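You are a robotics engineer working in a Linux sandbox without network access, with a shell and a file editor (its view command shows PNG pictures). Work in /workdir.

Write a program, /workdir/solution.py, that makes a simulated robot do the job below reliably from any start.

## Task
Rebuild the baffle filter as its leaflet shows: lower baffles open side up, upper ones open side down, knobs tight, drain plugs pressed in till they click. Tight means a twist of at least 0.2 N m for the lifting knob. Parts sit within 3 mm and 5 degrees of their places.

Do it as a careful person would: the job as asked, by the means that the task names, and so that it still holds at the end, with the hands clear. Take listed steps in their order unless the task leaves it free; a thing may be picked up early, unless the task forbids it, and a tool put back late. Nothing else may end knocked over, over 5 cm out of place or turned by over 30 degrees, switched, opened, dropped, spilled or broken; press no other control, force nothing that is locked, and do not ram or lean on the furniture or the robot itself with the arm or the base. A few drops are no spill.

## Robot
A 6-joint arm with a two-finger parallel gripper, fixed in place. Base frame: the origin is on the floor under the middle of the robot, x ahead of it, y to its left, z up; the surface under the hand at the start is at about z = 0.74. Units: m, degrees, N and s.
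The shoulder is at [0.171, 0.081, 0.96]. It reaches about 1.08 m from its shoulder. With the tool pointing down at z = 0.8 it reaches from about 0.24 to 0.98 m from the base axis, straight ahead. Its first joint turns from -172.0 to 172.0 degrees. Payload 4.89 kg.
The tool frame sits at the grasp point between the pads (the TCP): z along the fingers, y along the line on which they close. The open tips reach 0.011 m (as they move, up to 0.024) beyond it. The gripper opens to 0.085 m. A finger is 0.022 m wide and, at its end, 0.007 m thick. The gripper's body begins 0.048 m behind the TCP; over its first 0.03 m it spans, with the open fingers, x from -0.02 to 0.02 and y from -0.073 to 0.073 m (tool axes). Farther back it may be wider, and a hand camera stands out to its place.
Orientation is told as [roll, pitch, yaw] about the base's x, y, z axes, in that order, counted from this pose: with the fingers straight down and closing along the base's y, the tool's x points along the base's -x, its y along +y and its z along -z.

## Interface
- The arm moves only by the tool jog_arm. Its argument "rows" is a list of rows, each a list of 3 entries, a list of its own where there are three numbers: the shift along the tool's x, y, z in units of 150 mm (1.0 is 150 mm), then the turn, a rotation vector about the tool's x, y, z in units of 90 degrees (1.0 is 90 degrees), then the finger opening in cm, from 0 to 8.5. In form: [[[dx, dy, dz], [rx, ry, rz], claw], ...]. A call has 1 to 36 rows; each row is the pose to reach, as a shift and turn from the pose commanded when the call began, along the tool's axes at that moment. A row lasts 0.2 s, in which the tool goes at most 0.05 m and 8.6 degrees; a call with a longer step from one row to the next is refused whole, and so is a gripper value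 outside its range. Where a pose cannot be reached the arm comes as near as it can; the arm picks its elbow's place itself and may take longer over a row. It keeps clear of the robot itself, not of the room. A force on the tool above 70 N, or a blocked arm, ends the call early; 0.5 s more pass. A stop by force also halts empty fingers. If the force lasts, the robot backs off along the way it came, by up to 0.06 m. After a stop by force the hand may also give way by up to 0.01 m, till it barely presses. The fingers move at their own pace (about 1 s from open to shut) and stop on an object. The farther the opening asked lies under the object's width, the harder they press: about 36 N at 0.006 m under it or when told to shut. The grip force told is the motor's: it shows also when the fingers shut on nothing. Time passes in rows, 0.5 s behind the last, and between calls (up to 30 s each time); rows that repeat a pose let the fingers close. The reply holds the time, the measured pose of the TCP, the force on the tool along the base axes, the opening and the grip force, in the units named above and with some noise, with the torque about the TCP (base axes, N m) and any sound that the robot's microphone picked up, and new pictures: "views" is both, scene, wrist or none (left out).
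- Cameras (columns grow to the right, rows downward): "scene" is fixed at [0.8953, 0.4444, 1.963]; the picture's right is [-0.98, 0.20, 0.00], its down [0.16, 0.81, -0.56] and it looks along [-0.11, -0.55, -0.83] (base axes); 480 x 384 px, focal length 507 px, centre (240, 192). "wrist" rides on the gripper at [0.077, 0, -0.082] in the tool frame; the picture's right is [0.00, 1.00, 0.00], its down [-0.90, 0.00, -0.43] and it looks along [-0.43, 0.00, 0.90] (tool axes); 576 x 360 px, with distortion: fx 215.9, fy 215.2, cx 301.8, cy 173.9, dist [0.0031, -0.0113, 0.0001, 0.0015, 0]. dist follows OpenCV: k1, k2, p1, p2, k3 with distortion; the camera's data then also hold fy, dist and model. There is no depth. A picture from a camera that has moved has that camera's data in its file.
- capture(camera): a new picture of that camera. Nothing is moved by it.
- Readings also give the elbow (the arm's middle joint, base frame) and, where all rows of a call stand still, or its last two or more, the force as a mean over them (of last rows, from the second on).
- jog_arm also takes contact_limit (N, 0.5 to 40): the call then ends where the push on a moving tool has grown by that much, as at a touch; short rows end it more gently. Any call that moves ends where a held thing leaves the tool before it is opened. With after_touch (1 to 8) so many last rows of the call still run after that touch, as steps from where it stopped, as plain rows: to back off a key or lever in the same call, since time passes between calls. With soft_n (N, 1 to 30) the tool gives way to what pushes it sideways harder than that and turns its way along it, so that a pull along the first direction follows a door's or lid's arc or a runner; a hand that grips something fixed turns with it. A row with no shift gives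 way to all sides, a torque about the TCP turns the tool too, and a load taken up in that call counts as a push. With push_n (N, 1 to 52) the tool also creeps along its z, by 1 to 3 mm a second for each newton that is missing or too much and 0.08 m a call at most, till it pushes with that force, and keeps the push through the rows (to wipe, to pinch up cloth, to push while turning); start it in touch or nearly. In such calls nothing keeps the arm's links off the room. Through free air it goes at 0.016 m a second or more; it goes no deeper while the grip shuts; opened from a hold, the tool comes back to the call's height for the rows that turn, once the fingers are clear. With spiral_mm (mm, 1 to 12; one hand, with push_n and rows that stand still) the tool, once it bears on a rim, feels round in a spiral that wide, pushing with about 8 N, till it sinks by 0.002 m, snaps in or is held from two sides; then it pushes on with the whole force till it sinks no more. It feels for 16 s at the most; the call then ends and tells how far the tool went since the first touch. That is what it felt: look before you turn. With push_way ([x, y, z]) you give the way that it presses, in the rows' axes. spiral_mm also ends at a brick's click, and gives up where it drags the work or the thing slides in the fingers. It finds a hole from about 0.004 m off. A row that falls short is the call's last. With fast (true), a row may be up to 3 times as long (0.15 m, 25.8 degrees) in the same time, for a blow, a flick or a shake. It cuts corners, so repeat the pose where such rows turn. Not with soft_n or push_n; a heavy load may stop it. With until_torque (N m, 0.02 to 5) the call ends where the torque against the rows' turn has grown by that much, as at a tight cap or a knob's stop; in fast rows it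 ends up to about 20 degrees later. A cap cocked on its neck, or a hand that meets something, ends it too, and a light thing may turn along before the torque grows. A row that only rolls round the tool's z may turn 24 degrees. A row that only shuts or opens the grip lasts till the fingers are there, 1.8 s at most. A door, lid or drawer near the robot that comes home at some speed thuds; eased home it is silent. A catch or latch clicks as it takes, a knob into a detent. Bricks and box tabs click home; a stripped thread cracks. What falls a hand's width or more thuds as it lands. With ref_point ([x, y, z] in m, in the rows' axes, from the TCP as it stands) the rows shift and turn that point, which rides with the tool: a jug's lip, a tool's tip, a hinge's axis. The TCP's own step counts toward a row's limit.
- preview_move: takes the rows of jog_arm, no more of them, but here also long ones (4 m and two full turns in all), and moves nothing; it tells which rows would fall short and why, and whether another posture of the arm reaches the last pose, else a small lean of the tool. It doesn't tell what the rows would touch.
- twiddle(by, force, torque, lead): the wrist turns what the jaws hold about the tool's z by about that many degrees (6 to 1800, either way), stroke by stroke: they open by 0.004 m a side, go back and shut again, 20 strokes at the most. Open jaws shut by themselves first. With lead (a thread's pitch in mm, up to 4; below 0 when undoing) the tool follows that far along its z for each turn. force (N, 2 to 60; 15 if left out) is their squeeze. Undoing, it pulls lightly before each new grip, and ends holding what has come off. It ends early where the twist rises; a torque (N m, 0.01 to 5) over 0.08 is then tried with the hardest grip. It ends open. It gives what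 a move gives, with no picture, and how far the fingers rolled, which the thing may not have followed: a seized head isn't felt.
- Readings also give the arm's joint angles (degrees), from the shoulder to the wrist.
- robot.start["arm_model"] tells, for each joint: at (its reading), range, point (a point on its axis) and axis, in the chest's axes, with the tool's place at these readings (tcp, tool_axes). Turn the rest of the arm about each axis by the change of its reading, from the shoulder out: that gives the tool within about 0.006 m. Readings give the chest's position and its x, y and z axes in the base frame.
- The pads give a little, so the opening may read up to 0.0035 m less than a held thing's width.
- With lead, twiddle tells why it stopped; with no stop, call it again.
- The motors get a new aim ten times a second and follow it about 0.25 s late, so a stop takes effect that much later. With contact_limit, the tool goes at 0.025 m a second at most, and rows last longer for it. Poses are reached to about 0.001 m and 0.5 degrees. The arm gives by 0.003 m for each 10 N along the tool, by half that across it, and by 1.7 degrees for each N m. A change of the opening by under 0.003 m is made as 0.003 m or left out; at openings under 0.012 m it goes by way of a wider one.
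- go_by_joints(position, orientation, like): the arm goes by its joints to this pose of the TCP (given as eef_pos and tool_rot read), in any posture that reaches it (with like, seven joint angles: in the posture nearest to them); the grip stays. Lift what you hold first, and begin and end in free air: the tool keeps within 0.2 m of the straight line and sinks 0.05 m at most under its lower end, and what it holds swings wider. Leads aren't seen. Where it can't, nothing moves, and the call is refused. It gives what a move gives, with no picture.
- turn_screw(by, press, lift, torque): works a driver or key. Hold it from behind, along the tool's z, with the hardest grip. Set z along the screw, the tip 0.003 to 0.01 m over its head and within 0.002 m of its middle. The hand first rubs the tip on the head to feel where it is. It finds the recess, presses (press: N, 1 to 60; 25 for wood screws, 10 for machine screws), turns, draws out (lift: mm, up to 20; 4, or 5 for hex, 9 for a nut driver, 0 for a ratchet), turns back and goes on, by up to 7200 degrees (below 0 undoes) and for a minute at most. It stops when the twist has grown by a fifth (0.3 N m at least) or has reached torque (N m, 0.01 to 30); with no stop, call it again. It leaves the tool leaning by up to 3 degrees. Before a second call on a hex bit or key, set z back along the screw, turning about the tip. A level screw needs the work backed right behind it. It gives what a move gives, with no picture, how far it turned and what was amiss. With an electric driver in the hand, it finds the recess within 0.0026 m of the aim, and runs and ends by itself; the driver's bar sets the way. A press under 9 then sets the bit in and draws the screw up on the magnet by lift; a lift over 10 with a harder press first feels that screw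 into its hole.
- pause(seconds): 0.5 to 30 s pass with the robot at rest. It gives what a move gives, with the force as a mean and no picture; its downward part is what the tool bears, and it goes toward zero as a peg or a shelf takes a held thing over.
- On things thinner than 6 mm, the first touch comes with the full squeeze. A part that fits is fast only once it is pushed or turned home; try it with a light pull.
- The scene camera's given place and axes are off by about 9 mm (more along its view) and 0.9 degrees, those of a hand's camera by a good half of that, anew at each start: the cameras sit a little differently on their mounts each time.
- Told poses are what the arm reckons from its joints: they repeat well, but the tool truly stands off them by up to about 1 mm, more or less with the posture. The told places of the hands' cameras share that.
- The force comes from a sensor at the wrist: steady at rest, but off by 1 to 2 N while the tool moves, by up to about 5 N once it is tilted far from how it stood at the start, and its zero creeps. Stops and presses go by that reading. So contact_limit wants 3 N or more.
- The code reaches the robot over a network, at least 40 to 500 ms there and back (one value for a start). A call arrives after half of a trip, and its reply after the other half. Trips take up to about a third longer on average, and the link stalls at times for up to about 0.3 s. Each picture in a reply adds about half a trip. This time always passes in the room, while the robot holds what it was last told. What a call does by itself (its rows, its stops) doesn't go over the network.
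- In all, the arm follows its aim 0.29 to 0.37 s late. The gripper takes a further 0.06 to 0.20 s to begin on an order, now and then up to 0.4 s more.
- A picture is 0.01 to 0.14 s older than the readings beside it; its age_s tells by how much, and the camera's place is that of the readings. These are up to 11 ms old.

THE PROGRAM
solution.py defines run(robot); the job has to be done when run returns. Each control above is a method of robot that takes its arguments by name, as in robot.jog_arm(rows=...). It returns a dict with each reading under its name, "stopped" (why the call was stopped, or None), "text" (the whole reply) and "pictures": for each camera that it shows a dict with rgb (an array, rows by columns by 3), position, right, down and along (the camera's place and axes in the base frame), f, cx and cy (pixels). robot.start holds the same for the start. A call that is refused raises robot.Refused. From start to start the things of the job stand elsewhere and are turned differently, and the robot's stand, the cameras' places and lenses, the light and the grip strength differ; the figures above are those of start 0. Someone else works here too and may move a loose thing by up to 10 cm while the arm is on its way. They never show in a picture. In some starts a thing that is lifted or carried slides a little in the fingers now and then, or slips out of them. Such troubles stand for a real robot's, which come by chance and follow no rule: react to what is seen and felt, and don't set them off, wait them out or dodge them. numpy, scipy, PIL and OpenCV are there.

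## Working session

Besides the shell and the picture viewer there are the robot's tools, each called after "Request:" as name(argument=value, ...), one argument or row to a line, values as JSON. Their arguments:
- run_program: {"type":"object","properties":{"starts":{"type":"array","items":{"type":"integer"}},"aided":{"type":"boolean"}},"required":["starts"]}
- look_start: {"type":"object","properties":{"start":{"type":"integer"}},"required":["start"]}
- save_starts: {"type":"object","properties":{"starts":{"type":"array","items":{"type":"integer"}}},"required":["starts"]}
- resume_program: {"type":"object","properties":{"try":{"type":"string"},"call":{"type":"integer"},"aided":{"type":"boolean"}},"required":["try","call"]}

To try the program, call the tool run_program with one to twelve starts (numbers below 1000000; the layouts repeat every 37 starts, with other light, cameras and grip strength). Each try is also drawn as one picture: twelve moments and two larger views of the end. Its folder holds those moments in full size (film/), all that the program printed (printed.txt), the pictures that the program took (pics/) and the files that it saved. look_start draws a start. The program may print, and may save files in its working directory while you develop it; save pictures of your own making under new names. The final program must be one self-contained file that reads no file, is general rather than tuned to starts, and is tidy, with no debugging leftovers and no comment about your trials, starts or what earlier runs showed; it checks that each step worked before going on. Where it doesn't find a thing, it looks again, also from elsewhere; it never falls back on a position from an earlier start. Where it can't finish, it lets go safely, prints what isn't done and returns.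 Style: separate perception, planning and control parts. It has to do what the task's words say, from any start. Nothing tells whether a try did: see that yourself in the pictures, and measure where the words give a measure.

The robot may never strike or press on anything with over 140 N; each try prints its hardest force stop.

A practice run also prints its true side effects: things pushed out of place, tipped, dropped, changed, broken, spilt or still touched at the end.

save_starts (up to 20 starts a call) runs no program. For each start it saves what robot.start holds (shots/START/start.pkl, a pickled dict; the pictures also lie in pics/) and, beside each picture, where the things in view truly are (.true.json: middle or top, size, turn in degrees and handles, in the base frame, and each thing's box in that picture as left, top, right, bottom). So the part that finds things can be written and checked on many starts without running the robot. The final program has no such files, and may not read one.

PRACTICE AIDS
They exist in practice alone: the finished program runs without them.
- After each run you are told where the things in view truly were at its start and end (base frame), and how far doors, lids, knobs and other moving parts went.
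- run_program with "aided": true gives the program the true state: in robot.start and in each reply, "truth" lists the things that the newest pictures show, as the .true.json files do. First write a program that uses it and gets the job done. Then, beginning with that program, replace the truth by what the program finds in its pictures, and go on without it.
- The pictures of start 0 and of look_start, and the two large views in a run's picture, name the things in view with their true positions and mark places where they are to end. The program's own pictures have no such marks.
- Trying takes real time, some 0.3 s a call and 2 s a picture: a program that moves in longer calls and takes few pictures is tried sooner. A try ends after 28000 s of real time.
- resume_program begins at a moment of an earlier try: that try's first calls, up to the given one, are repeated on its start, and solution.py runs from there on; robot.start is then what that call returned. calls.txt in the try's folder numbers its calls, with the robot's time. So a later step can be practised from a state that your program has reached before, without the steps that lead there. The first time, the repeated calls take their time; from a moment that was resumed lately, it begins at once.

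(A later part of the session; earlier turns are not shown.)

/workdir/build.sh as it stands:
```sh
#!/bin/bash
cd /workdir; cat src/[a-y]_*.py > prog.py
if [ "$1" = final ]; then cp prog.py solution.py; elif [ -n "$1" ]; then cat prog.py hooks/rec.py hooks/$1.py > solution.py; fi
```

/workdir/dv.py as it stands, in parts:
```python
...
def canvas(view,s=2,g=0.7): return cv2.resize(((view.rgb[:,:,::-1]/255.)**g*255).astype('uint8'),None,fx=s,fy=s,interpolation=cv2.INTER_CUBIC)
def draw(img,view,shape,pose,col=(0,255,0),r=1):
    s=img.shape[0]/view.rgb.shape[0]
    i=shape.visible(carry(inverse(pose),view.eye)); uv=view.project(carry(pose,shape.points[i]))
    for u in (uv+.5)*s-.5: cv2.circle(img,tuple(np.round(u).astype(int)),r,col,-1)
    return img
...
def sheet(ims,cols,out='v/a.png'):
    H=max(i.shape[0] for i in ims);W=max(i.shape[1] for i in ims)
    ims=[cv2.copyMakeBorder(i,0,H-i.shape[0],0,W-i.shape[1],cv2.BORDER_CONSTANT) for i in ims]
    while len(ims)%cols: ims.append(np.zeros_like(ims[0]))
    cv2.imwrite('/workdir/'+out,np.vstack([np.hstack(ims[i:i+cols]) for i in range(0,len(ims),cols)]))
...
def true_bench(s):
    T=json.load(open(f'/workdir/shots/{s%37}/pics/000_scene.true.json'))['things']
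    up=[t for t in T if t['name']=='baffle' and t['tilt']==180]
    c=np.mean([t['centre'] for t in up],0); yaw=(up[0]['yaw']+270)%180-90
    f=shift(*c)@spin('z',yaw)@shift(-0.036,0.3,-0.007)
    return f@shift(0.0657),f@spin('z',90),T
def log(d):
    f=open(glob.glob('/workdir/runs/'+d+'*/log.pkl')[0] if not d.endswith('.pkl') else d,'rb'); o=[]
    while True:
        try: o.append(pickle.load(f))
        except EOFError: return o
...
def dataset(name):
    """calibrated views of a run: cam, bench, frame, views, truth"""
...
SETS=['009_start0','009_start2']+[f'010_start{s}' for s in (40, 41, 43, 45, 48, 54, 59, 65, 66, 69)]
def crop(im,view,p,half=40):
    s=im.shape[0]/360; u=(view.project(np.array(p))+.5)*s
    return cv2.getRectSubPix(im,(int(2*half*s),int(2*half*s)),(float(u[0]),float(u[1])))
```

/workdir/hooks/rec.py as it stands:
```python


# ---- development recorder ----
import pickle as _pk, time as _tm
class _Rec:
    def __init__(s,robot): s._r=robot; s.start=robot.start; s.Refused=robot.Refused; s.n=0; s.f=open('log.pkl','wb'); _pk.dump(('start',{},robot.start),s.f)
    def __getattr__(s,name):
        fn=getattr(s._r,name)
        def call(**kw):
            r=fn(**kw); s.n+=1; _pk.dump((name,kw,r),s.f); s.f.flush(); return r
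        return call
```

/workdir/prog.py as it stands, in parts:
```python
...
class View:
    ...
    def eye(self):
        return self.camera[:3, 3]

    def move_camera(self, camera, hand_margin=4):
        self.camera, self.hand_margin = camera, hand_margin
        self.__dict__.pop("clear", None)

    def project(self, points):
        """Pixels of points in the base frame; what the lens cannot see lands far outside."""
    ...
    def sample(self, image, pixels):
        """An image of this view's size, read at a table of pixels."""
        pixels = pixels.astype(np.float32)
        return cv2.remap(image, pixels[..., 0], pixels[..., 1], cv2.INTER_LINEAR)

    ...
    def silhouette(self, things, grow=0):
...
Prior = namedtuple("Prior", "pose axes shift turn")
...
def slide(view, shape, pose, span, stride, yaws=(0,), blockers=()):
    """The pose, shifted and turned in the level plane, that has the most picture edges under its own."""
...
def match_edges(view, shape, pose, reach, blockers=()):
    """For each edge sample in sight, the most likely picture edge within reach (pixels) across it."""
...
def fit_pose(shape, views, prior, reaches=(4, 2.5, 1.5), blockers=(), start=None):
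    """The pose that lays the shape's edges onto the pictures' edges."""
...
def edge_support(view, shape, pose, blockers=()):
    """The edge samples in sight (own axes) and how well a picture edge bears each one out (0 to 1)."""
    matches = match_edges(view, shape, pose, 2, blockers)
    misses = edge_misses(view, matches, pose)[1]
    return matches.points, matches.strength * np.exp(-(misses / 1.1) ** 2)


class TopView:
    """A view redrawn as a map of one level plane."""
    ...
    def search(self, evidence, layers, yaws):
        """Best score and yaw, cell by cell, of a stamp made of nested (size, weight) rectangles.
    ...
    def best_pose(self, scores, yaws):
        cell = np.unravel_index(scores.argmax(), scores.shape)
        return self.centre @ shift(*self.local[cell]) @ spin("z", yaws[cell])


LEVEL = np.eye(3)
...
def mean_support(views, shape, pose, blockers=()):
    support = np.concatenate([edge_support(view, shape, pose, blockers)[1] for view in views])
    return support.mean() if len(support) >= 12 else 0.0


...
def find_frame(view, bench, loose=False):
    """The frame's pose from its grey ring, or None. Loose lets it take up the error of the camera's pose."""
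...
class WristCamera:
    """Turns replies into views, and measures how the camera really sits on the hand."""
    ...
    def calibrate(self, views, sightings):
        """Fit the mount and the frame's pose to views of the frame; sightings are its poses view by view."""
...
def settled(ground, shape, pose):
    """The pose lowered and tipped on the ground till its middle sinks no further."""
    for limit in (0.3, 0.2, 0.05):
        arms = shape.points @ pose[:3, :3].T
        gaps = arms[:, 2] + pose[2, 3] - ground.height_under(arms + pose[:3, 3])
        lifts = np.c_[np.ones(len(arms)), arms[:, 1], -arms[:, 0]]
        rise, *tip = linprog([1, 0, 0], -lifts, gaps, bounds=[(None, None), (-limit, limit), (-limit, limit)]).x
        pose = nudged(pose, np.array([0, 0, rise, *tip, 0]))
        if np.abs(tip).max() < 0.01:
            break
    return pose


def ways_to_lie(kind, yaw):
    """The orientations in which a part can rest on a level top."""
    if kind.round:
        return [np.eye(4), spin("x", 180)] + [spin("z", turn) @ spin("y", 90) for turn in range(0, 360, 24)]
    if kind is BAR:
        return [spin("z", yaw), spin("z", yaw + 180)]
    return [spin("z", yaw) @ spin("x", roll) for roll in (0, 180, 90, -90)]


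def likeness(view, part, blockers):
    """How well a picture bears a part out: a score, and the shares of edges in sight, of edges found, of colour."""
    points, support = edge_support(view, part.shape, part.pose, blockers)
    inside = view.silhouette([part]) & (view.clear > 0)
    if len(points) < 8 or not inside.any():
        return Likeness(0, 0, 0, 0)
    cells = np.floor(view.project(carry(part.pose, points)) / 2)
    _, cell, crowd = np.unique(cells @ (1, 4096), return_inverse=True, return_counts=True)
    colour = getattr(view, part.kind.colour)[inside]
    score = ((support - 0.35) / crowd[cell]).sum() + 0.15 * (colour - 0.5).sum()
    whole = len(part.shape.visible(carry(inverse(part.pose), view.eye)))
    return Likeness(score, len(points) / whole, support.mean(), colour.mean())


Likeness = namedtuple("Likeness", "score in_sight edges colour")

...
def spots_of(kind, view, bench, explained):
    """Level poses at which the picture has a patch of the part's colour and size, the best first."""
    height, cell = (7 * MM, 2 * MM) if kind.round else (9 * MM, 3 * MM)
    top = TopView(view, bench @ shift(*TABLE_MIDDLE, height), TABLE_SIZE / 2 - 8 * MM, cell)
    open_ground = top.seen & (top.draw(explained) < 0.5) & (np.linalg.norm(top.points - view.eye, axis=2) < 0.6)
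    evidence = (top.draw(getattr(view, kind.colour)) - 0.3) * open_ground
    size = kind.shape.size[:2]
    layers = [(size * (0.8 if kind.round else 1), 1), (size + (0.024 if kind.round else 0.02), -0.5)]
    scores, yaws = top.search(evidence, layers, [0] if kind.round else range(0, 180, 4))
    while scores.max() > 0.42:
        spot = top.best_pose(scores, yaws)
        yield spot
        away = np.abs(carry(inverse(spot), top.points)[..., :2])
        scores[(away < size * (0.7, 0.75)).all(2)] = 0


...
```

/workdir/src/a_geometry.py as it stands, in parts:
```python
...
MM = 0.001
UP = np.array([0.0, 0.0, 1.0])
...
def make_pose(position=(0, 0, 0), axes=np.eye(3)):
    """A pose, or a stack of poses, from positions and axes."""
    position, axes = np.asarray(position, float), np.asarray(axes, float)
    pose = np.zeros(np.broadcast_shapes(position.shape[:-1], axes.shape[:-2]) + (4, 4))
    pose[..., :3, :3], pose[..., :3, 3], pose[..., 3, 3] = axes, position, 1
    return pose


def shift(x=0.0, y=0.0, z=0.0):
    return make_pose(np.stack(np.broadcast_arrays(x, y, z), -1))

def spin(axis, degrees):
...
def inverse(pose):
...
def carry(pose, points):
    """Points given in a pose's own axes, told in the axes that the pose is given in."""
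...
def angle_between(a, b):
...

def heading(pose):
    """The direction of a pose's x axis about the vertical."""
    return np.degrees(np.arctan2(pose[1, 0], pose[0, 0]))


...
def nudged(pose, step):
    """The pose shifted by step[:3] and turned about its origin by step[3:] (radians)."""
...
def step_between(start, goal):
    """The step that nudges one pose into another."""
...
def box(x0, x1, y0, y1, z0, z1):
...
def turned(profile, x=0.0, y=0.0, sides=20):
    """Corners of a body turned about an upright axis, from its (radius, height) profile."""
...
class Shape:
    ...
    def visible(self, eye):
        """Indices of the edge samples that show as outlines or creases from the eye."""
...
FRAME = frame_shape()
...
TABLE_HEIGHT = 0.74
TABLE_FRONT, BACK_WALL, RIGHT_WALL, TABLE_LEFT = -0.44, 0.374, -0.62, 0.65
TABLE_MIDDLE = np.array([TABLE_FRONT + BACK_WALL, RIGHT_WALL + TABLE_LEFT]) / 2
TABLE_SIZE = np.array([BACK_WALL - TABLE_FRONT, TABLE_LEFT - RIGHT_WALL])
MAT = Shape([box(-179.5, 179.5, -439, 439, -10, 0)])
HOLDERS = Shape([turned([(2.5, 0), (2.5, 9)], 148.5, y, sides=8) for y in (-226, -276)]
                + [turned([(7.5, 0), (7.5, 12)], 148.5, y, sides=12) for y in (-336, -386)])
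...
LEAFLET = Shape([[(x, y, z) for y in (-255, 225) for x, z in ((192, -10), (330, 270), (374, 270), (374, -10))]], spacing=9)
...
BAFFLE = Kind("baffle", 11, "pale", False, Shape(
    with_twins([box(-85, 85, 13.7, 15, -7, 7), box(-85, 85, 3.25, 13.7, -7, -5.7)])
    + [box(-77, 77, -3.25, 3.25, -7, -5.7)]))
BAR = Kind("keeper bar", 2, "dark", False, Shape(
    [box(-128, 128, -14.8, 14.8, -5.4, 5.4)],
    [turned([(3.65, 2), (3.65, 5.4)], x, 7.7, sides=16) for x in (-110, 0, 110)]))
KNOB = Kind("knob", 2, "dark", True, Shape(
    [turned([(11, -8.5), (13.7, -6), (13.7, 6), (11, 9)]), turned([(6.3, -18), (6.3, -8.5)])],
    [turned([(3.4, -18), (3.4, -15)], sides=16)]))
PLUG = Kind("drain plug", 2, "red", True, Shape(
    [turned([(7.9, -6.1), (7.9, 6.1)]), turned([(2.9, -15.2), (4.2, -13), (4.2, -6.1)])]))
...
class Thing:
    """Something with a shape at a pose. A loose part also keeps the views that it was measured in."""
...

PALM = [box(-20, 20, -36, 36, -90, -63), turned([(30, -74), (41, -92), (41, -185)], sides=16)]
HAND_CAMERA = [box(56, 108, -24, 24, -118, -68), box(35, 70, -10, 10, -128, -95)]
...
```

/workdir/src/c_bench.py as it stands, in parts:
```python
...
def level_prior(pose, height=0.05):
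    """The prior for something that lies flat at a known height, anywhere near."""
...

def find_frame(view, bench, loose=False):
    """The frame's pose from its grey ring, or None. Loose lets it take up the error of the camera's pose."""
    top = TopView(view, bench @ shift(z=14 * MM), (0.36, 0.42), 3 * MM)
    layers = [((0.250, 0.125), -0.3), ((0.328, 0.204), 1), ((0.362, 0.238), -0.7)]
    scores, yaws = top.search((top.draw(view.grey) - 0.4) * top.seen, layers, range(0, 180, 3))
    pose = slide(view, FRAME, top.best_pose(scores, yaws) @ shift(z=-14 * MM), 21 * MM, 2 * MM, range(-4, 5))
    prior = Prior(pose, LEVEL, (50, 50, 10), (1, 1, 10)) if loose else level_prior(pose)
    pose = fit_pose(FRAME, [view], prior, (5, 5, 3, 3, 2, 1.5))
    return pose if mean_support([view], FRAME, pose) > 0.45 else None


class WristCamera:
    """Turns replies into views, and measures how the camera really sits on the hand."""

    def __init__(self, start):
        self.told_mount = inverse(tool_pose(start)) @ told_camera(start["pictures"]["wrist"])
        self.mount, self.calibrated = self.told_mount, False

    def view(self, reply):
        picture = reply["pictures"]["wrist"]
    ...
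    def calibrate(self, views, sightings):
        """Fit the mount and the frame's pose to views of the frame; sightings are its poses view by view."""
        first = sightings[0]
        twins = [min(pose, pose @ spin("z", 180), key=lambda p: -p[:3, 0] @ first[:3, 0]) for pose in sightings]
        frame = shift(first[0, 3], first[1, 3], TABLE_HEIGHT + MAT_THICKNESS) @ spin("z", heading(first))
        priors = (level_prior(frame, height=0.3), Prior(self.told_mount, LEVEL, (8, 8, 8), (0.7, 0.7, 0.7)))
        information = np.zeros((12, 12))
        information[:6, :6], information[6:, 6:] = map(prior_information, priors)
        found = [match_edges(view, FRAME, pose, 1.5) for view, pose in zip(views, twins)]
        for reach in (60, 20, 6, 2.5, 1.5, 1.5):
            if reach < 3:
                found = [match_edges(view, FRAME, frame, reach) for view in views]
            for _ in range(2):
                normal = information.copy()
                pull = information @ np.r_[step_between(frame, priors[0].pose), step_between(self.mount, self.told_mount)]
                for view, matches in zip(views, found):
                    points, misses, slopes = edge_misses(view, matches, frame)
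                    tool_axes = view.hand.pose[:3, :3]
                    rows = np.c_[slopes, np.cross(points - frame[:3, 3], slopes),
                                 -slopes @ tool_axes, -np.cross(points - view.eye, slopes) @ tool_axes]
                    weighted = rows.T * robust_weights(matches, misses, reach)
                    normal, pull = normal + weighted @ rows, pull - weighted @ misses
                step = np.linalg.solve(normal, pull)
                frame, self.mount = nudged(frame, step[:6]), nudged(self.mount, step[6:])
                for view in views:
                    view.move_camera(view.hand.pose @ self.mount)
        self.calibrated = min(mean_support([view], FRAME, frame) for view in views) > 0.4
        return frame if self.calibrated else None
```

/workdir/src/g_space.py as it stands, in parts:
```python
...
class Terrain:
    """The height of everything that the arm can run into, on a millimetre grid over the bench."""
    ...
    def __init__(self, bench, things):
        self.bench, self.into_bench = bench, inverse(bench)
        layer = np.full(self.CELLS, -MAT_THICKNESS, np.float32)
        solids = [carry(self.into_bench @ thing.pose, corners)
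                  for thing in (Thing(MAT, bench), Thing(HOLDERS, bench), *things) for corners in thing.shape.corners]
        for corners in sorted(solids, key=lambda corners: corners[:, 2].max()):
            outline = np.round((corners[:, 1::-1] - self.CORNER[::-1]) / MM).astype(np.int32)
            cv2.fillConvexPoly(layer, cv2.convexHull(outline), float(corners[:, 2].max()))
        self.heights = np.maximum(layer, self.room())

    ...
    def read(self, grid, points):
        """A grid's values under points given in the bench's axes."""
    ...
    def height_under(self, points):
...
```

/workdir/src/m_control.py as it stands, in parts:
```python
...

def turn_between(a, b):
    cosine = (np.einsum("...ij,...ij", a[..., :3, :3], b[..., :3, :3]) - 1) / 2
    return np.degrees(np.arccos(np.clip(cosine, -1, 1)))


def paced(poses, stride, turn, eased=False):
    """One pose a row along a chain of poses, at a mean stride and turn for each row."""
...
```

View /workdir/v/a.png

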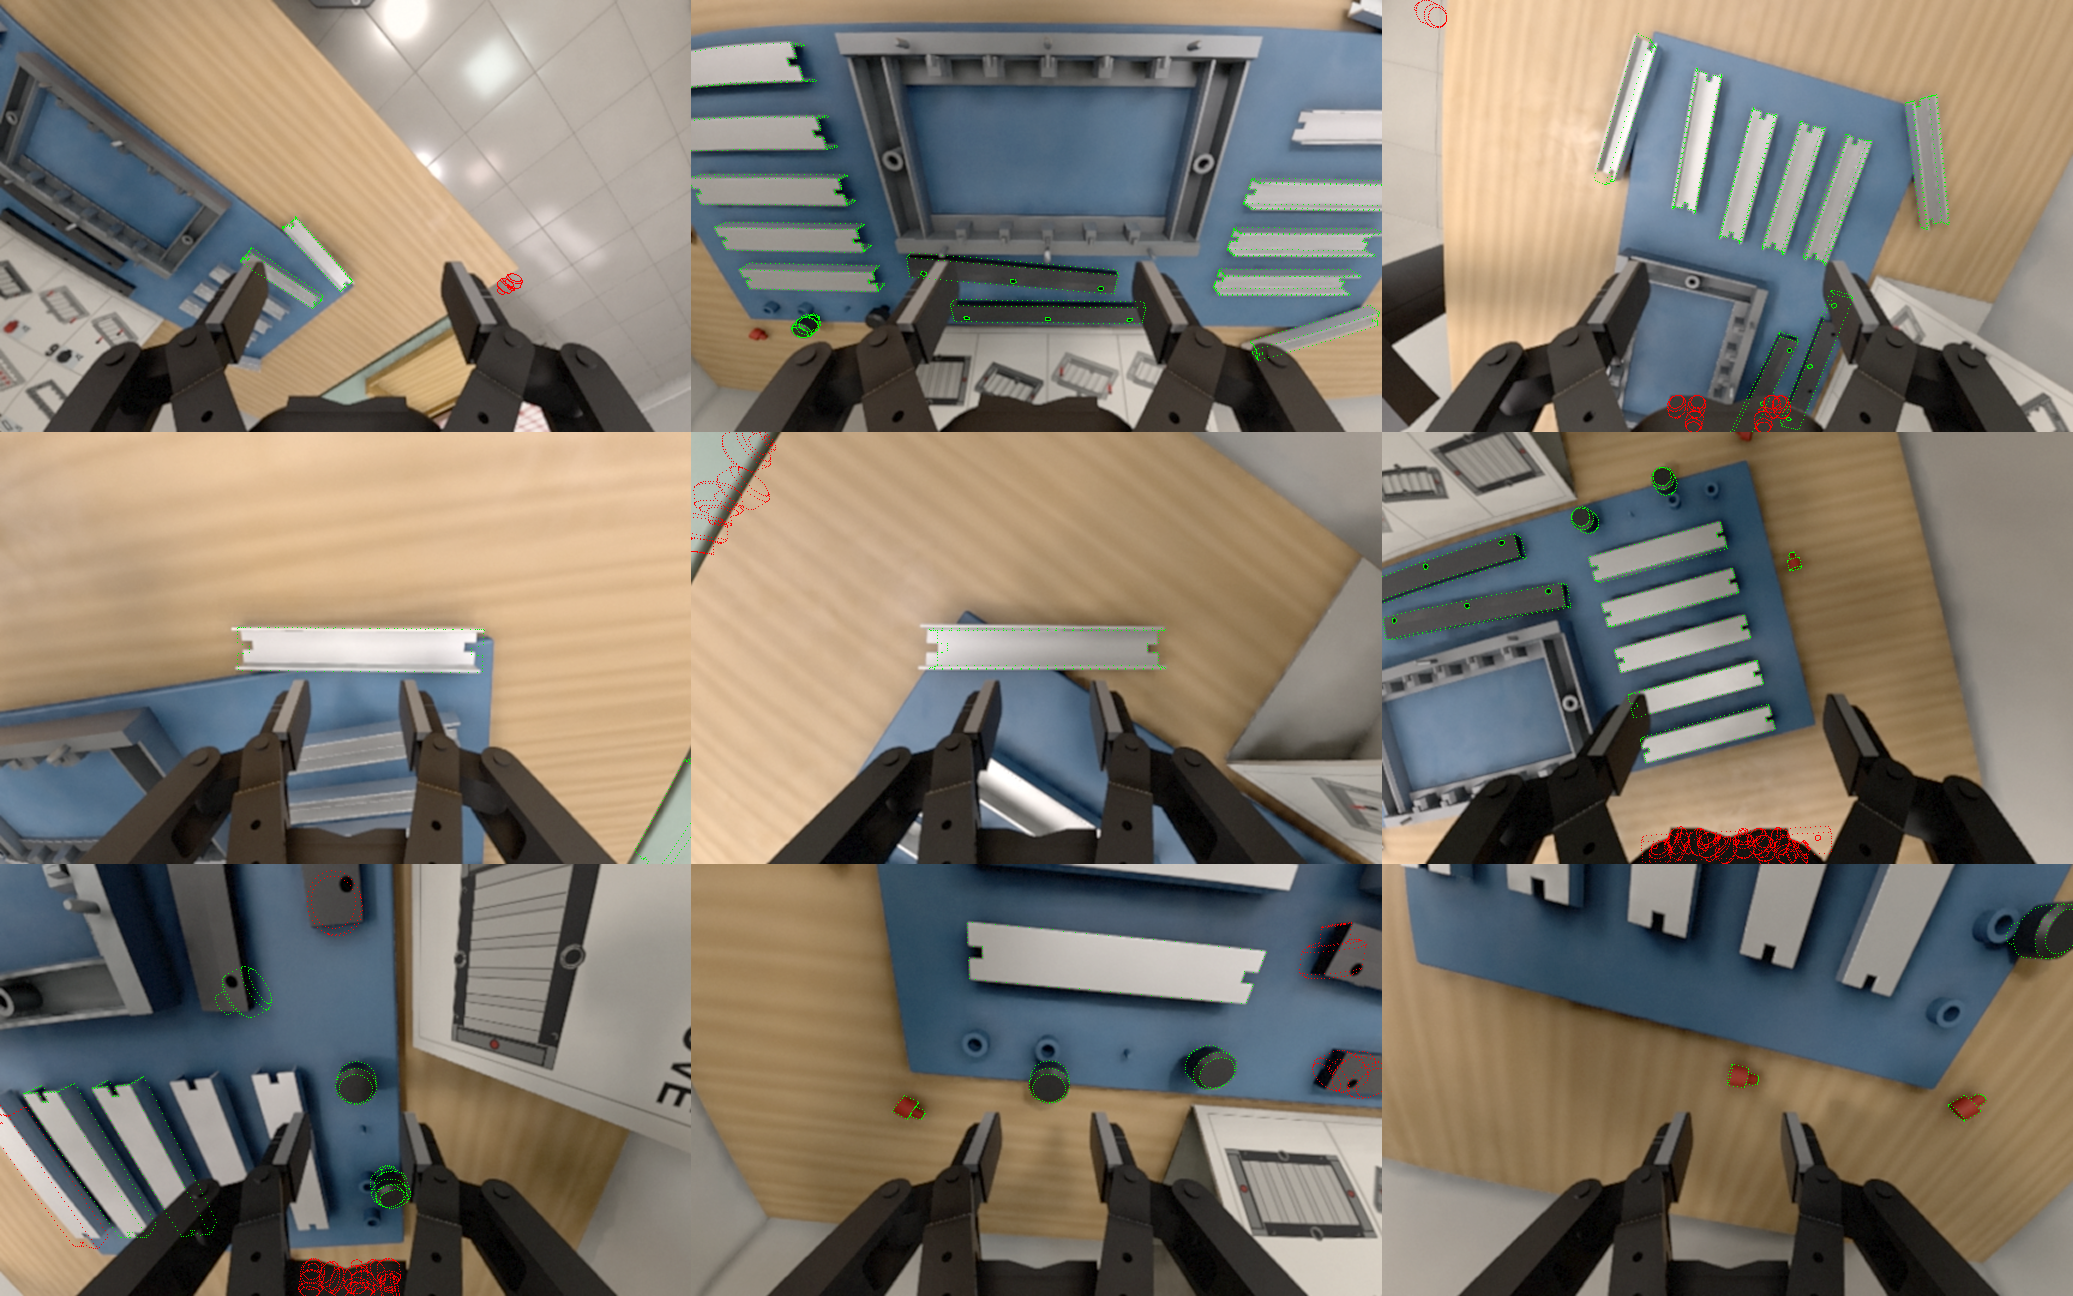

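```bash
cd /workdir; cat > src/d_parts.py <<'E'


def settled(ground, shape, pose):
    """The pose lowered and tipped on the ground till its middle sinks no further."""
    for limit in (0.3, 0.2, 0.05):
        arms = shape.points @ pose[:3, :3].T
        arms = arms[arms[:, 2] < np.percentile(arms[:, 2], 60)]
        gaps = arms[:, 2] + pose[2, 3] - ground.height_under(arms + pose[:3, 3])
        lifts = np.c_[np.ones(len(arms)), arms[:, 1], -arms[:, 0]]
        rise, *tip = linprog([1, 0, 0], -lifts, gaps, bounds=[(None, None), (-limit, limit), (-limit, limit)]).x
        pose = nudged(pose, np.array([0, 0, rise, *tip, 0]))
        if np.abs(tip).max() < 0.01:
            break
    return pose


def ways_to_lie(kind, yaw):
    """The orientations in which a part can rest on a level top."""
    if kind.round:
        return [np.eye(4), spin("x", 180)] + [spin("z", turn) @ spin("y", 90) for turn in range(0, 360, 24)]
    if kind is BAR:
        return [spin("z", yaw), spin("z", yaw + 180)]
    return [spin("z", yaw) @ spin("x", roll) for roll in (0, 180, 90, -90)]


def distinct(poses):
    kept = []
    for pose in poses:
        if all(abs(pose[2, 3] - other[2, 3]) > 1.5 * MM or turn_between(pose, other) > 4 for other in kept):
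            kept.append(pose)
    return kept


# How well a picture bears a part out: a score, and the shares of edges in sight, of edges found, of its colour.
Likeness = namedtuple("Likeness", "score in_sight edges colour")


def likeness(view, part, blockers=()):
    points, support = edge_support(view, part.shape, part.pose, blockers)
    inside = view.silhouette([part]) & (view.clear > 0) if len(points) >= 8 else np.zeros(1, bool)
    if not inside.any():
        return Likeness(0, 0, 0, 0)
    cells = np.floor(view.project(carry(part.pose, points)) / 2)
    _, cell, crowd = np.unique(cells @ (1, 4096), return_inverse=True, return_counts=True)
    colour = getattr(view, part.kind.colour)[inside]
    score = ((support - 0.35) / crowd[cell]).sum() + 0.15 * (colour - 0.5).sum()
    whole = len(part.shape.visible(carry(inverse(part.pose), view.eye)))
    return Likeness(score, len(points) / whole, support.mean(), colour.mean())


def plausible(like):
    return like.edges > 0.45 and like.colour > 0.55


def resting_prior(kind, pose):
    if kind.round:
        return Prior(pose, LEVEL, (10, 10, 0.6), (5, 5, 30))
    return Prior(pose, pose[:3, :3], (20, 20, 0.6), (3, 0.6, 10))


def identify(kind, views, spot, ground, blockers):
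    """The part, resting as it best fits the views, that the first of them shows at a spot."""
    view, shape = views[0], kind.shape
    ray = spot[:3, 3] - view.eye
    heights = ground.height_under(carry(spot, np.vstack(shape.corners) * (2 if kind.round else 1.1)))
    low, high = heights.min(), min(heights.max(), ground.bench[2, 3] + 0.045)

    def on_level(way, level):
        height = level - (shape.points @ way[2, :3]).min()
        return make_pose(view.eye + ray * (height - view.eye[2]) / ray[2], way[:3, :3])

    def slid(pose):
        return slide(view, shape, pose, 5 * MM, MM, (0,) if kind.round else (-2, 0, 2))

    def best(poses, count, views):
        def score(pose):
            return sum(likeness(each, Thing(shape, pose, kind), blockers).score for each in views)
        return sorted(poses, key=score)[-count:]

    guesses = [slid(on_level(way, (low + high) / 2)) for way in ways_to_lie(kind, heading(spot))]
    guesses = best(guesses, 4, views[:1])
    if high - low > 2 * MM:
        ray = guesses[-1][:3, 3] - view.eye
        nudges = [shift(x * 3 * MM, y * 3 * MM) for x, y in ((1, 0), (-1, 0), (0, 1), (0, -1))]
        starts = [nudge @ on_level(way, level) for way, level, nudge in product(guesses, (low, high), nudges)]
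        guesses = best([slid(pose) for pose in distinct(settled(ground, shape, pose) for pose in starts)], 8, views)
    fits = [fit_pose(shape, views, resting_prior(kind, pose), (3, 2, 1.5), blockers) for pose in guesses]
    return Thing(shape, best(fits, 1, views)[0], kind, tuple(views))


def spots_of(kind, view, bench, explained):
    """Level poses at which the picture has a patch of the part's colour and size, the best first."""
    height, cell = (9 * MM, 2 * MM) if kind.round else (9 * MM, 3 * MM)
    top = TopView(view, bench @ shift(*TABLE_MIDDLE, height), TABLE_SIZE / 2 - 8 * MM, cell)
    open_ground = top.seen & (top.draw(explained) < 0.5) & (np.linalg.norm(top.points - view.eye, axis=2) < 0.55)
    evidence = (top.draw(getattr(view, kind.colour)) - 0.3) * open_ground
    size = kind.shape.size[:2]
    if kind.round:
        scores, yaws = top.search(evidence, [(size * 0.8, 1), (size * 1.5, 0), (size * 2.2, -0.8)], [0])
    else:
        scores, yaws = top.search(evidence, [(size, 1), (size + 0.02, -0.5)], range(0, 180, 4))
    for _ in range(kind.count + 2):
        if scores.max() < 0.45:
            return
        spot = top.best_pose(scores, yaws)
        yield spot
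        away = np.abs(carry(inverse(spot), top.points)[..., :2])
        scores[(away < size * 0.8).all(2)] = 0


class Stock:
    """What is known of the bench: the frame, the parts that lie loose and the parts that are fitted."""

    def __init__(self, bench, frame):
        self.bench, self.frame = bench, Thing(FRAME, frame)
        self.loose, self.fitted = [], []

    def terrain(self, without=None):
        others = [part for part in self.loose if part is not without]
        return Terrain(self.bench, [Thing(HOLDERS, self.bench), self.frame, *self.fitted, *others])

    @cached_property
    def ground(self):
        return Terrain(self.bench, [self.frame])

    def measure(self, part, view):
        """Fit a loose part anew where it was last seen. Tells whether it is still there."""
        spot = make_pose(part.position) @ spin("z", heading(part.pose))
        alone = identify(part.kind, [view], spot, self.ground, [self.frame])
        joint = identify(part.kind, [view, *part.views[:2]], spot, self.ground, [self.frame])
        alone_like, joint_like = (likeness(view, fit, [self.frame]) for fit in (alone, joint))
        fit, like = (joint, joint_like) if joint_like.edges > alone_like.edges - 0.12 else (alone, alone_like)
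        if plausible(like):
            part.pose, part.views = fit.pose, fit.views
        return plausible(like)

    def update(self, view, target=None):
        """Take in a view: check the parts that it should show, measure the target, add parts that are new."""
        blockers = [self.frame]
        for part in list(self.loose):
            like = likeness(view, part, blockers)
            due = part is target or like.in_sight > 0.7 and like.edges < 0.55
            if due and np.linalg.norm(part.position - view.eye) < 0.45 and not self.measure(part, view):
                self.loose.remove(part)
        for kind in (BAR, BAFFLE, KNOB, PLUG):
            explained = view.silhouette([self.frame, Thing(LEAFLET, self.bench), *self.fitted, *self.loose], 1)
            for spot in spots_of(kind, view, self.bench, explained):
                part = identify(kind, [view], spot, self.ground, blockers)
                like = likeness(view, part, blockers)
                outline = view.silhouette([part])
                if plausible(like) and like.in_sight > 0.8 and explained[outline].mean() < 0.4:
                    self.loose.append(part)
                    explained |= outline
E
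python3 - <<'E'
p='/workdir/src/a_geometry.py'; s=open(p).read()
s=s.replace("-0.44, 0.374, -0.62, 0.65","-0.44, 0.374, -0.62, 0.60")
s=s.replace("PALM = [box(-20, 20, -36, 36, -90, -63), turned([(30, -74), (41, -92), (41, -185)], sides=16)]",
"PALM = [box(-20, 20, -22, 22, -90, -48), turned([(34, -62), (41, -92), (41, -185)], sides=16)]")
s=s.replace('''def heading(pose):''','''def turn_between(a, b):
    cosine = (np.einsum("...ij,...ij", a[..., :3, :3], b[..., :3, :3]) - 1) / 2
    return np.degrees(np.arccos(np.clip(cosine, -1, 1)))


def heading(pose):''')
open(p,'w').write(s)
p='/workdir/src/m_control.py'; s=open(p).read()
s=s.replace('''def turn_between(a, b):
    cosine = (np.einsum("...ij,...ij", a[..., :3, :3], b[..., :3, :3]) - 1) / 2
    return np.degrees(np.arccos(np.clip(cosine, -1, 1)))


''','')
open(p,'w').write(s)
p='/workdir/src/g_space.py'; s=open(p).read()
s=s.replace("(Thing(MAT, bench), Thing(HOLDERS, bench), *things)","(Thing(MAT, bench), *things)")
open(p,'w').write(s)
E
./build.sh; cat > t.py <<'E'
from dv import *
NM={BAFFLE:'baffle',BAR:'keeper bar',KNOB:'lifting knob',PLUG:'drain plug'}
def err(p,T):
    c=[t for t in T if t['name']==NM[p.kind]]; t=min(c,key=lambda t:np.linalg.norm(p.position-t['centre']),default=None)
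    if t is None: return np.ones(3)*99,0,0
    mid=carry(p.pose,(0,0,-.0045 if p.kind.round else 0)); return (mid-t['centre'])*1000,angle_between(p.pose[:3,2],UP),t['tilt']
def one(n):
    cam,bench,fr,V,T=dataset(n); st=Stock(bench,fr); line=n[9:]+': '; ims=[]; t0=time.time()
    for i,v in enumerate(V):
        if i==0: continue
        tg=None
        if i in (5,6) or i>7:
            c=carry(v.hand.pose,(0,0,.075)); tg=min(st.loose,key=lambda p:np.linalg.norm(p.position-c))
            if np.linalg.norm(tg.position-c)>0.03: tg=None; line+=f' [v{i} no target]'
        st.update(v,tg)
        if tg is not None:
            e,a,b=err(tg,T); l=likeness(v,tg)
            if tg not in st.loose: line+=f' [v{i} lost]'
            if np.linalg.norm(e)<40 and (np.linalg.norm(e)>2 or abs(a-b)>5): line+=f' [v{i} {tg.kind.name} {np.round(e)} {a:.0f}/{b} n{len(tg.views)} {l.edges:.2f}]'
            im=canvas(v,2); draw(im,v,tg.shape,tg.pose,r=0); ims.append(crop(im,v,tg.position,45) if tg.kind.round else cv2.resize(crop(im,v,tg.position,135),(180,180),interpolation=cv2.INTER_AREA))
    line+=f' counts {[sum(p.kind is k for p in st.loose) for k in NM]} {time.time()-t0:.0f}s'
    for p in st.loose:
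        e,a,b=err(p,T)
        if p.kind is not PLUG and (np.linalg.norm(e)>2.5 or abs(a-b)>8): line+=f'\n      end {p.kind.name} {np.round(e)} {a:.0f}/{b} n{len(p.views)}'
    return line,(ims+[np.zeros((180,180,3),'uint8')]*6)[:6]
if __name__=='__main__':
    from multiprocessing import Pool
    cv2.setNumThreads(1)
    R=Pool(2).map(one,SETS[2:])
    for l,_ in R: print(l)
    sheet([i for _,r in R for i in r],12)
E
export OMP_NUM_THREADS=1 OPENBLAS_NUM_THREADS=1; python3 t.py
```

```text
40:  counts [12, 1, 3, 2] 17s
      end baffle [191. 197.  -1.] 179/180 n3
      end baffle [-2. -1.  0.] 180/0 n1
      end baffle [-1. -1.  0.] 175/0 n1
      end knob [173. 226.   1.] 91/0 n1
41:  [v6 no target] counts [11, 1, 2, 2] 16s
      end baffle [-1. -3.  0.] 2/0 n2
      end baffle [ 2. -1. -0.] 171/0 n1
      end baffle [-203. -189.    9.] 93/0 n1
      end baffle [-3. -2.  0.] 180/0 n1
      end baffle [  7.   1. -10.] 5/0 n1
43:  [v5 baffle [-0.  2.  3.] 35/32 n1 0.79] [v6 baffle [ 4.  2. -1.] 3/0 n2 0.64] counts [12, 1, 2, 2] 20s
      end keeper bar [1. 5. 1.] 4/0 n2
      end baffle [-0.  2.  0.] 178/0 n2
      end baffle [1. 0. 0.] 175/0 n1
      end baffle [196. 214.  11.] 95/180 n3
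      end baffle [3. 2. 0.] 171/180 n1
      end baffle [1. 4. 1.] 2/0 n3
      end baffle [ 1. -3.  0.] 179/180 n1
      end baffle [-0.  2.  3.] 35/32 n1
      end baffle [ 4.  2. -1.] 3/0 n2
      end knob [0. 2. 2.] 2/0 n3
45:  [v8 no target] [v9 no target] counts [10, 1, 2, 2] 14s
      end baffle [-13. 271.   9.] 96/180 n3
      end baffle [-1. -2.  0.] 180/0 n1
48:  [v5 baffle [-2.  2.  1.] 11/9 n2 0.75] [v6 baffle [ 2.  1. -1.] 18/0 n2 0.56] [v8 no target] counts [10, 1, 3, 2] 17s
      end baffle [1. 2. 0.] 177/180 n1
      end baffle [1. 3. 0.] 178/180 n1
      end baffle [ -11. -275.    7.] 92/0 n1
      end baffle [-2.  0.  0.] 179/0 n1
      end baffle [-1.  1.  0.] 175/0 n1
      end baffle [-2.  2.  1.] 11/9 n2
      end baffle [ 2.  1. -1.] 18/0 n2
      end knob [-74. 297.   0.] 87/0 n1
54:  counts [11, 2, 3, 2] 13s
      end baffle [-1.  0.  0.] 179/0 n1
      end knob [-183.  653.   -9.] 92/0 n1
59:  [v6 no target] counts [8, 2, 2, 2] 14s
      end baffle [-1. -1.  0.] 180/0 n1
      end baffle [-1.  1.  8.] 91/0 n2
65:  [v5 lost] [v5 baffle [  1.   8. -10.] 2/10 n1 0.32] [v6 no target] [v8 lost] [v8 knob [13.  5.  1.] 4/0 n1 0.09] [v9 knob [-3.  4.  1.] 2/180 n1 0.64] counts [10, 1, 2, 2] 19s
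      end keeper bar [ 5. -8.  0.] 4/0 n2
      end baffle [ 3.  2. -0.] 178/0 n1
      end baffle [-1. -3. -0.] 178/0 n2
      end baffle [7. 0. 0.] 2/0 n3
      end baffle [-1.  5.  0.] 180/180 n2
      end baffle [3. 2. 0.] 175/180 n1
      end baffle [-2. -2.  0.] 179/180 n1
      end baffle [-3.  0.  0.] 178/180 n1
      end baffle [ 10.  -8. -10.] 1/10 n1
      end knob [-2.  4.  1.] 3/180 n2
      end baffle [-4.  1.  0.] 176/180 n1
      end baffle [217. 139.   9.] 90/180 n1
66:  [v5 baffle [ 0. -1.  1.] 22/14 n1 0.70] [v6 baffle [ 1.  1. -8.] 1/8 n2 0.65] counts [11, 2, 2, 2] 14s
      end baffle [ 0. -1.  1.] 22/14 n1
      end baffle [ 1.  1. -8.] 1/8 n2
      end baffle [-1.  0.  0.] 172/180 n1
      end baffle [-3.  2. -0.] 178/180 n1
69:  [v6 baffle [11. -7. -0.] 179/0 n2 0.47] counts [12, 1, 3, 2] 15s
      end baffle [205. 211.   9.] 94/180 n3
      end baffle [-1. -1.  0.] 179/0 n2
      end baffle [-2. -2.  0.] 176/0 n1
      end baffle [11. -7. -0.] 179/0 n2
      end knob [192. 276.   1.] 91/0 n1
```

```bash
cd /workdir; cat > t2.py <<'E'
from dv import *
ims=[]
for n in SETS:
    L=log(n); s=int(n.split('start')[1]); cam=WristCamera(L[0][2]); bench,frame,_=true_bench(s)
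    V=[cam.view(r) for _,k,r in L[:4]]
    F=[find_frame(v,bench,True) for v in V]
    o=[None if f is None else round(mean_support([v],FRAME,f),2).item() for v,f in zip(V,F)]
    ok=[i for i in range(4) if F[i] is not None]
    fr=cam.calibrate([V[i] for i in ok],[F[i] for i in ok]); print(s,o,np.round(step_between(cam.told_mount,cam.mount)*1000,1), np.round(step_between(frame,fr)[:3]*1000,1),[round(mean_support([v],FRAME,fr),2).item() for v in V])
    if s in (43,65):
        for v in V[1:]: v.move_camera(v.hand.pose@cam.mount); im=canvas(v,1.2); draw(im,v,FRAME,fr,r=0); ims.append(im)
sheet(ims,3)
E
python3 t2.py
```

```text
0 [0.66, 0.7, 0.74, 0.69] [-4.4 -2.5  4.3 -2.2  6.1  2.5] [-0.2  0.3  0. ] [0.65, 0.69, 0.72, 0.68]
2 [0.75, 0.78, 0.78, 0.76] [-4.2  0.2 -6.3 12.9 -0.1  4.6] [ 0.6 -0.2 -0. ] [0.76, 0.78, 0.8, 0.76]
40 [0.67, 0.65, 0.71, 0.67] [-0.5 -0.3  4.1 -4.3  6.4  2.8] [-0.1 -0.1  0. ] [0.64, 0.65, 0.69, 0.67]
41 [0.61, 0.63, 0.66, 0.61] [ 1.7  3.3  0.8  2.2 -0.1  0.4] [ 0.4 -0.2  0. ] [0.59, 0.62, 0.64, 0.6]
43 [0.66, 0.52, 0.48, 0.7] [ 0.1 -2.   7.4 -4.7 -8.  -2.2] [2.2 1.1 0. ] [0.66, 0.49, 0.44, 0.58]
45 [0.75, 0.75, 0.8, 0.76] [ 1.1  1.8 -0.8  2.2 -6.2  6.1] [-0.3  0.  -0. ] [0.75, 0.74, 0.79, 0.75]
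48 [0.55, 0.61, 0.64, 0.61] [-6.7  4.1  1.4  2.2 -1.5  0.8] [-0.5  1.8  0. ] [0.53, 0.61, 0.63, 0.6]
54 [0.75, 0.73, 0.45, 0.75] [ 5.1 -1.3  7.8  1.5  2.4  7.7] [ 0.1 -0.1  0. ] [0.73, 0.72, 0.76, 0.74]
59 [0.74, 0.72, 0.78, 0.72] [-2.5 -1.4 -0.   9.5  1.6 -2.5] [-0.3  0.4  0. ] [0.73, 0.72, 0.78, 0.71]
65 [0.65, None, 0.47, None] [  5.8  -4.3   1.8 -16.7  -4.2  -0.7] [-6.8  1.   0. ] [0.6, 0.31, 0.44, 0.32]
66 [0.69, 0.69, 0.75, 0.7] [ 6.4  5.2 -6.5  2.3 -2.4 -0.4] [-0.   0.1 -0. ] [0.69, 0.69, 0.75, 0.69]
69 [0.64, 0.7, 0.72, 0.67] [-0.5  2.6  4.1 -3.6  8.7 -4.5] [-0.5 -0.1  0. ] [0.63, 0.7, 0.71, 0.67]
```

View /workdir/v/a.png

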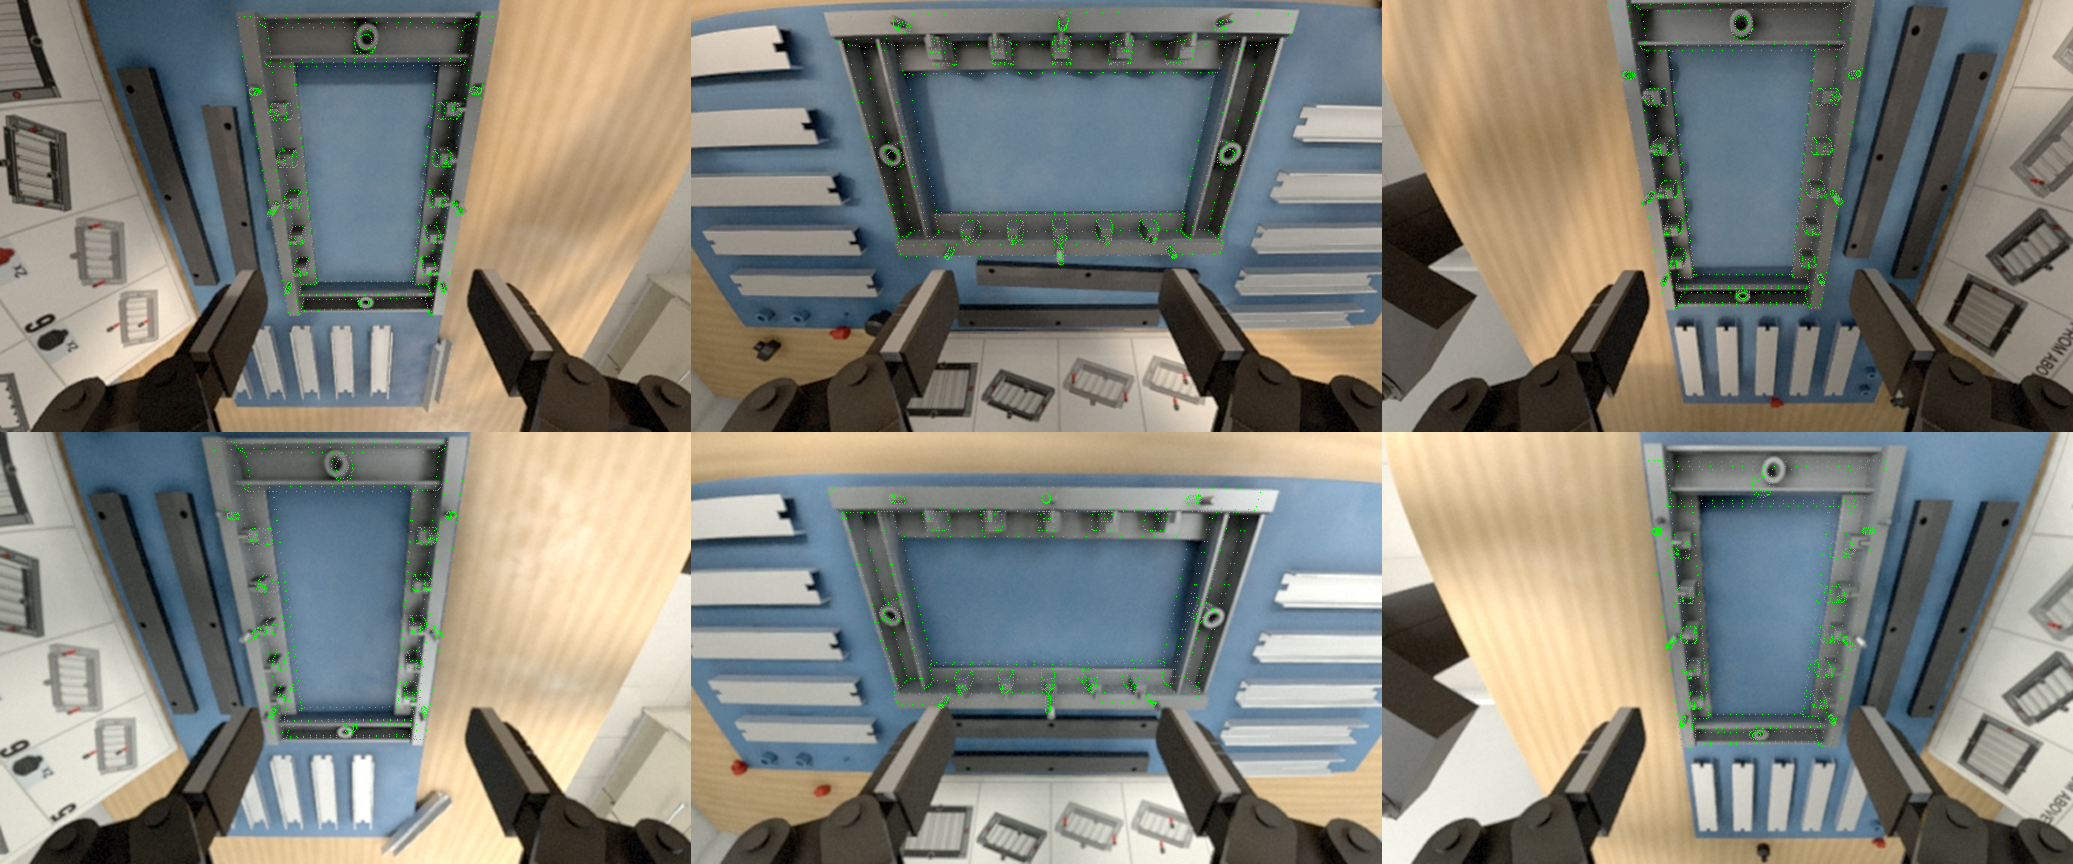

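```bash
cd /workdir; python3 - <<'E'
p='/workdir/src/c_bench.py'; s=open(p).read()
a=s.index('def find_frame'); b=s.index('class WristCamera')
s=s[:a]+'''def find_frame(view, bench, loose=False):
    """The frame's pose from its grey ring, or None. Loose lets it take up the error of the camera's pose."""
    top = TopView(view, bench @ shift(z=14 * MM), (0.36, 0.42), 3 * MM)
    layers = [((0.250, 0.125), -0.3), ((0.328, 0.204), 1), ((0.362, 0.238), -0.7)]
    scores, yaws = top.search((top.draw(view.grey) - 0.4) * top.seen, layers, range(0, 180, 3))
    rough = top.best_pose(scores, yaws) @ shift(z=-14 * MM)
    fits = []
    for nearer in (-0.05, -0.025, 0, 0.025, 0.05) if loose else (0,):
        pose = shift(*(view.eye - rough[:3, 3]) * nearer) @ rough
        pose = slide(view, FRAME, pose, 18 * MM, 2 * MM, (-3, -1.5, 0, 1.5, 3))
        prior = Prior(pose, LEVEL, (50, 50, 10), (1, 1, 10)) if loose else level_prior(pose)
        pose = fit_pose(FRAME, [view], prior, (4, 3, 2, 1.5))
        fits.append((mean_support([view], FRAME, pose), pose))
    support, pose = max(fits, key=lambda fit: fit[0])
    return pose if support > 0.48 else None


'''+s[b:]
s=s.replace('''        self.calibrated = min(mean_support([view], FRAME, frame) for view in views) > 0.4
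''','''        self.calibrated = all(mean_support([view], FRAME, frame) > best - 0.07 for view, best in zip(views, alone))
''').replace('''        found = [match_edges(view, FRAME, pose, 1.5) for view, pose in zip(views, twins)]
''','''        found = [match_edges(view, FRAME, pose, 1.5) for view, pose in zip(views, twins)]
        alone = [mean_support([view], FRAME, pose) for view, pose in zip(views, twins)]
''')
open(p,'w').write(s)
E
./build.sh; rm v/mount_*; time python3 t2.py
```

```text
0 [0.67, 0.71, 0.74, 0.69] [-4.4 -2.5  4.3 -2.2  6.2  2.5] [-0.2  0.3  0. ] [0.65, 0.69, 0.72, 0.68]
2 [0.75, 0.78, 0.8, 0.77] [-4.2  0.2 -6.3 12.9 -0.1  4.5] [ 0.6 -0.2 -0. ] [0.76, 0.78, 0.8, 0.76]
40 [0.67, 0.65, 0.71, 0.67] [-0.5 -0.3  4.1 -4.2  6.5  2.9] [-0.1 -0.1  0. ] [0.64, 0.65, 0.69, 0.67]
41 [0.61, 0.63, 0.66, 0.62] [1.6 3.3 0.8 1.9 0.3 0.7] [ 0.4 -0.2  0. ] [0.59, 0.63, 0.64, 0.6]
43 [0.67, 0.72, 0.76, 0.71] [-1.5 -0.8 10.  -0.5 -7.5  4.2] [0.7 0.9 0. ] [0.66, 0.71, 0.74, 0.7]
45 [0.75, 0.75, 0.8, 0.76] [ 1.1  1.8 -0.8  2.2 -6.2  6.1] [-0.3  0.  -0. ] [0.75, 0.74, 0.79, 0.75]
48 [0.55, 0.62, 0.64, 0.6] [-6.7  4.1  1.4  2.1 -1.4  0.5] [-0.5  1.8  0. ] [0.53, 0.61, 0.64, 0.6]
54 [0.75, 0.74, 0.76, 0.74] [ 5.1 -1.4  7.8  1.3  2.3  7.6] [ 0.1 -0.1  0. ] [0.73, 0.72, 0.75, 0.74]
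59 [0.74, 0.72, 0.78, 0.72] [-2.5 -1.4 -0.   9.5  1.6 -2.5] [-0.3  0.4  0. ] [0.73, 0.72, 0.77, 0.71]
65 [0.65, 0.64, 0.67, 0.66] [ 1.7 -1.1 11.2 -0.2 -7.6 -5.1] [ 0.1 -0.1  0. ] [0.65, 0.65, 0.66, 0.64]
66 [0.7, 0.69, 0.75, 0.7] [ 6.4  5.2 -6.5  2.3 -2.4 -0.4] [-0.   0.1 -0. ] [0.69, 0.69, 0.75, 0.69]
69 [0.64, 0.71, 0.72, 0.68] [-0.5  2.6  4.1 -3.6  8.8 -4.6] [-0.5 -0.1  0. ] [0.63, 0.7, 0.71, 0.67]
real	0m44.719s
user	1m17.151s
sys	0m2.797s
```

```bash
cd /workdir; cat > t3.py <<'E'
from dv import *
rows=[]
for n in SETS:
    cam,bench,fr,V,T=dataset(n)
    for i,v in enumerate(V):
        for t in T:
            if t['name']!='baffle' or t['tilt'] not in (0,180): continue
            pose=make_pose(t['centre'])@spin('z',t['yaw']+90)@spin('x',t['tilt'])
            pose=pose if True else pose
            for yaw in (0,90):
                p=make_pose(t['centre'])@spin('z',t['yaw']+yaw)@spin('x',t['tilt'])
                if yaw==0: best=p; bs=mean_support([v],BAFFLE.shape,p)
                elif mean_support([v],BAFFLE.shape,p)>bs: best=p
            l=likeness(v,Thing(BAFFLE.shape,best,BAFFLE))
            d=np.linalg.norm(best[:3,3]-v.eye)
            if l.in_sight<0.85 or d>0.45: continue
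            fits=[]
            for flip in (0,180):
                q=slide(v,BAFFLE.shape,best@spin('x',flip),5*MM,MM,(-1,0,1)); fits.append(fit_pose(BAFFLE.shape,[v],resting_prior(BAFFLE,q),(3,2,1.5)))
            down=fits[0] if t['tilt'] else fits[1]
            x,y=np.meshgrid(np.arange(-70,71,4),np.arange(-18,18.1,1),indexing='ij')
            px=v.project(carry(down,np.stack([x,y,-7+0*x],-1)*MM))
            prof=np.median(v.sample(np.log(v.rgb.astype(np.float32).mean(2)+6),px),0)
            rows.append((n,i,t['tilt'],d,angle_between(v.eye-best[:3,3],UP),prof,[likeness(v,Thing(BAFFLE.shape,f,BAFFLE)).score for f in fits],fits))
pickle.dump(rows,open('v/prof.pkl','wb'))
im=np.full((800,1480,3),255,'uint8')
for k,r in enumerate(rows):
    p=r[5]-r[5][14:23].mean(); col=int(r[3]>0.3)*740; row=400*(r[2]==180)
    cv2.polylines(im,[np.c_[col+np.arange(37)*20,row+160-p*500].astype(np.int32)],False,tuple(int(c) for c in np.random.randint(0,200,3)),1)
cv2.imwrite('v/a.png',im)
for tilt in (0,180):
    R=[r for r in rows if r[2]==tilt]; m=np.array([r[6][0]-r[6][1] for r in R]); print(tilt,len(R),'margin pct',np.percentile(m,[0,5,25,50,75]),'wrong',(m<0).sum())
E
python3 t3.py
```

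```text
0 100 margin pct [-18.4733  -9.5865   2.5493  15.2371  33.9748] wrong 23
180 89 margin pct [ 0.5379  7.3417 26.5965 34.2417 50.2361] wrong 0
```

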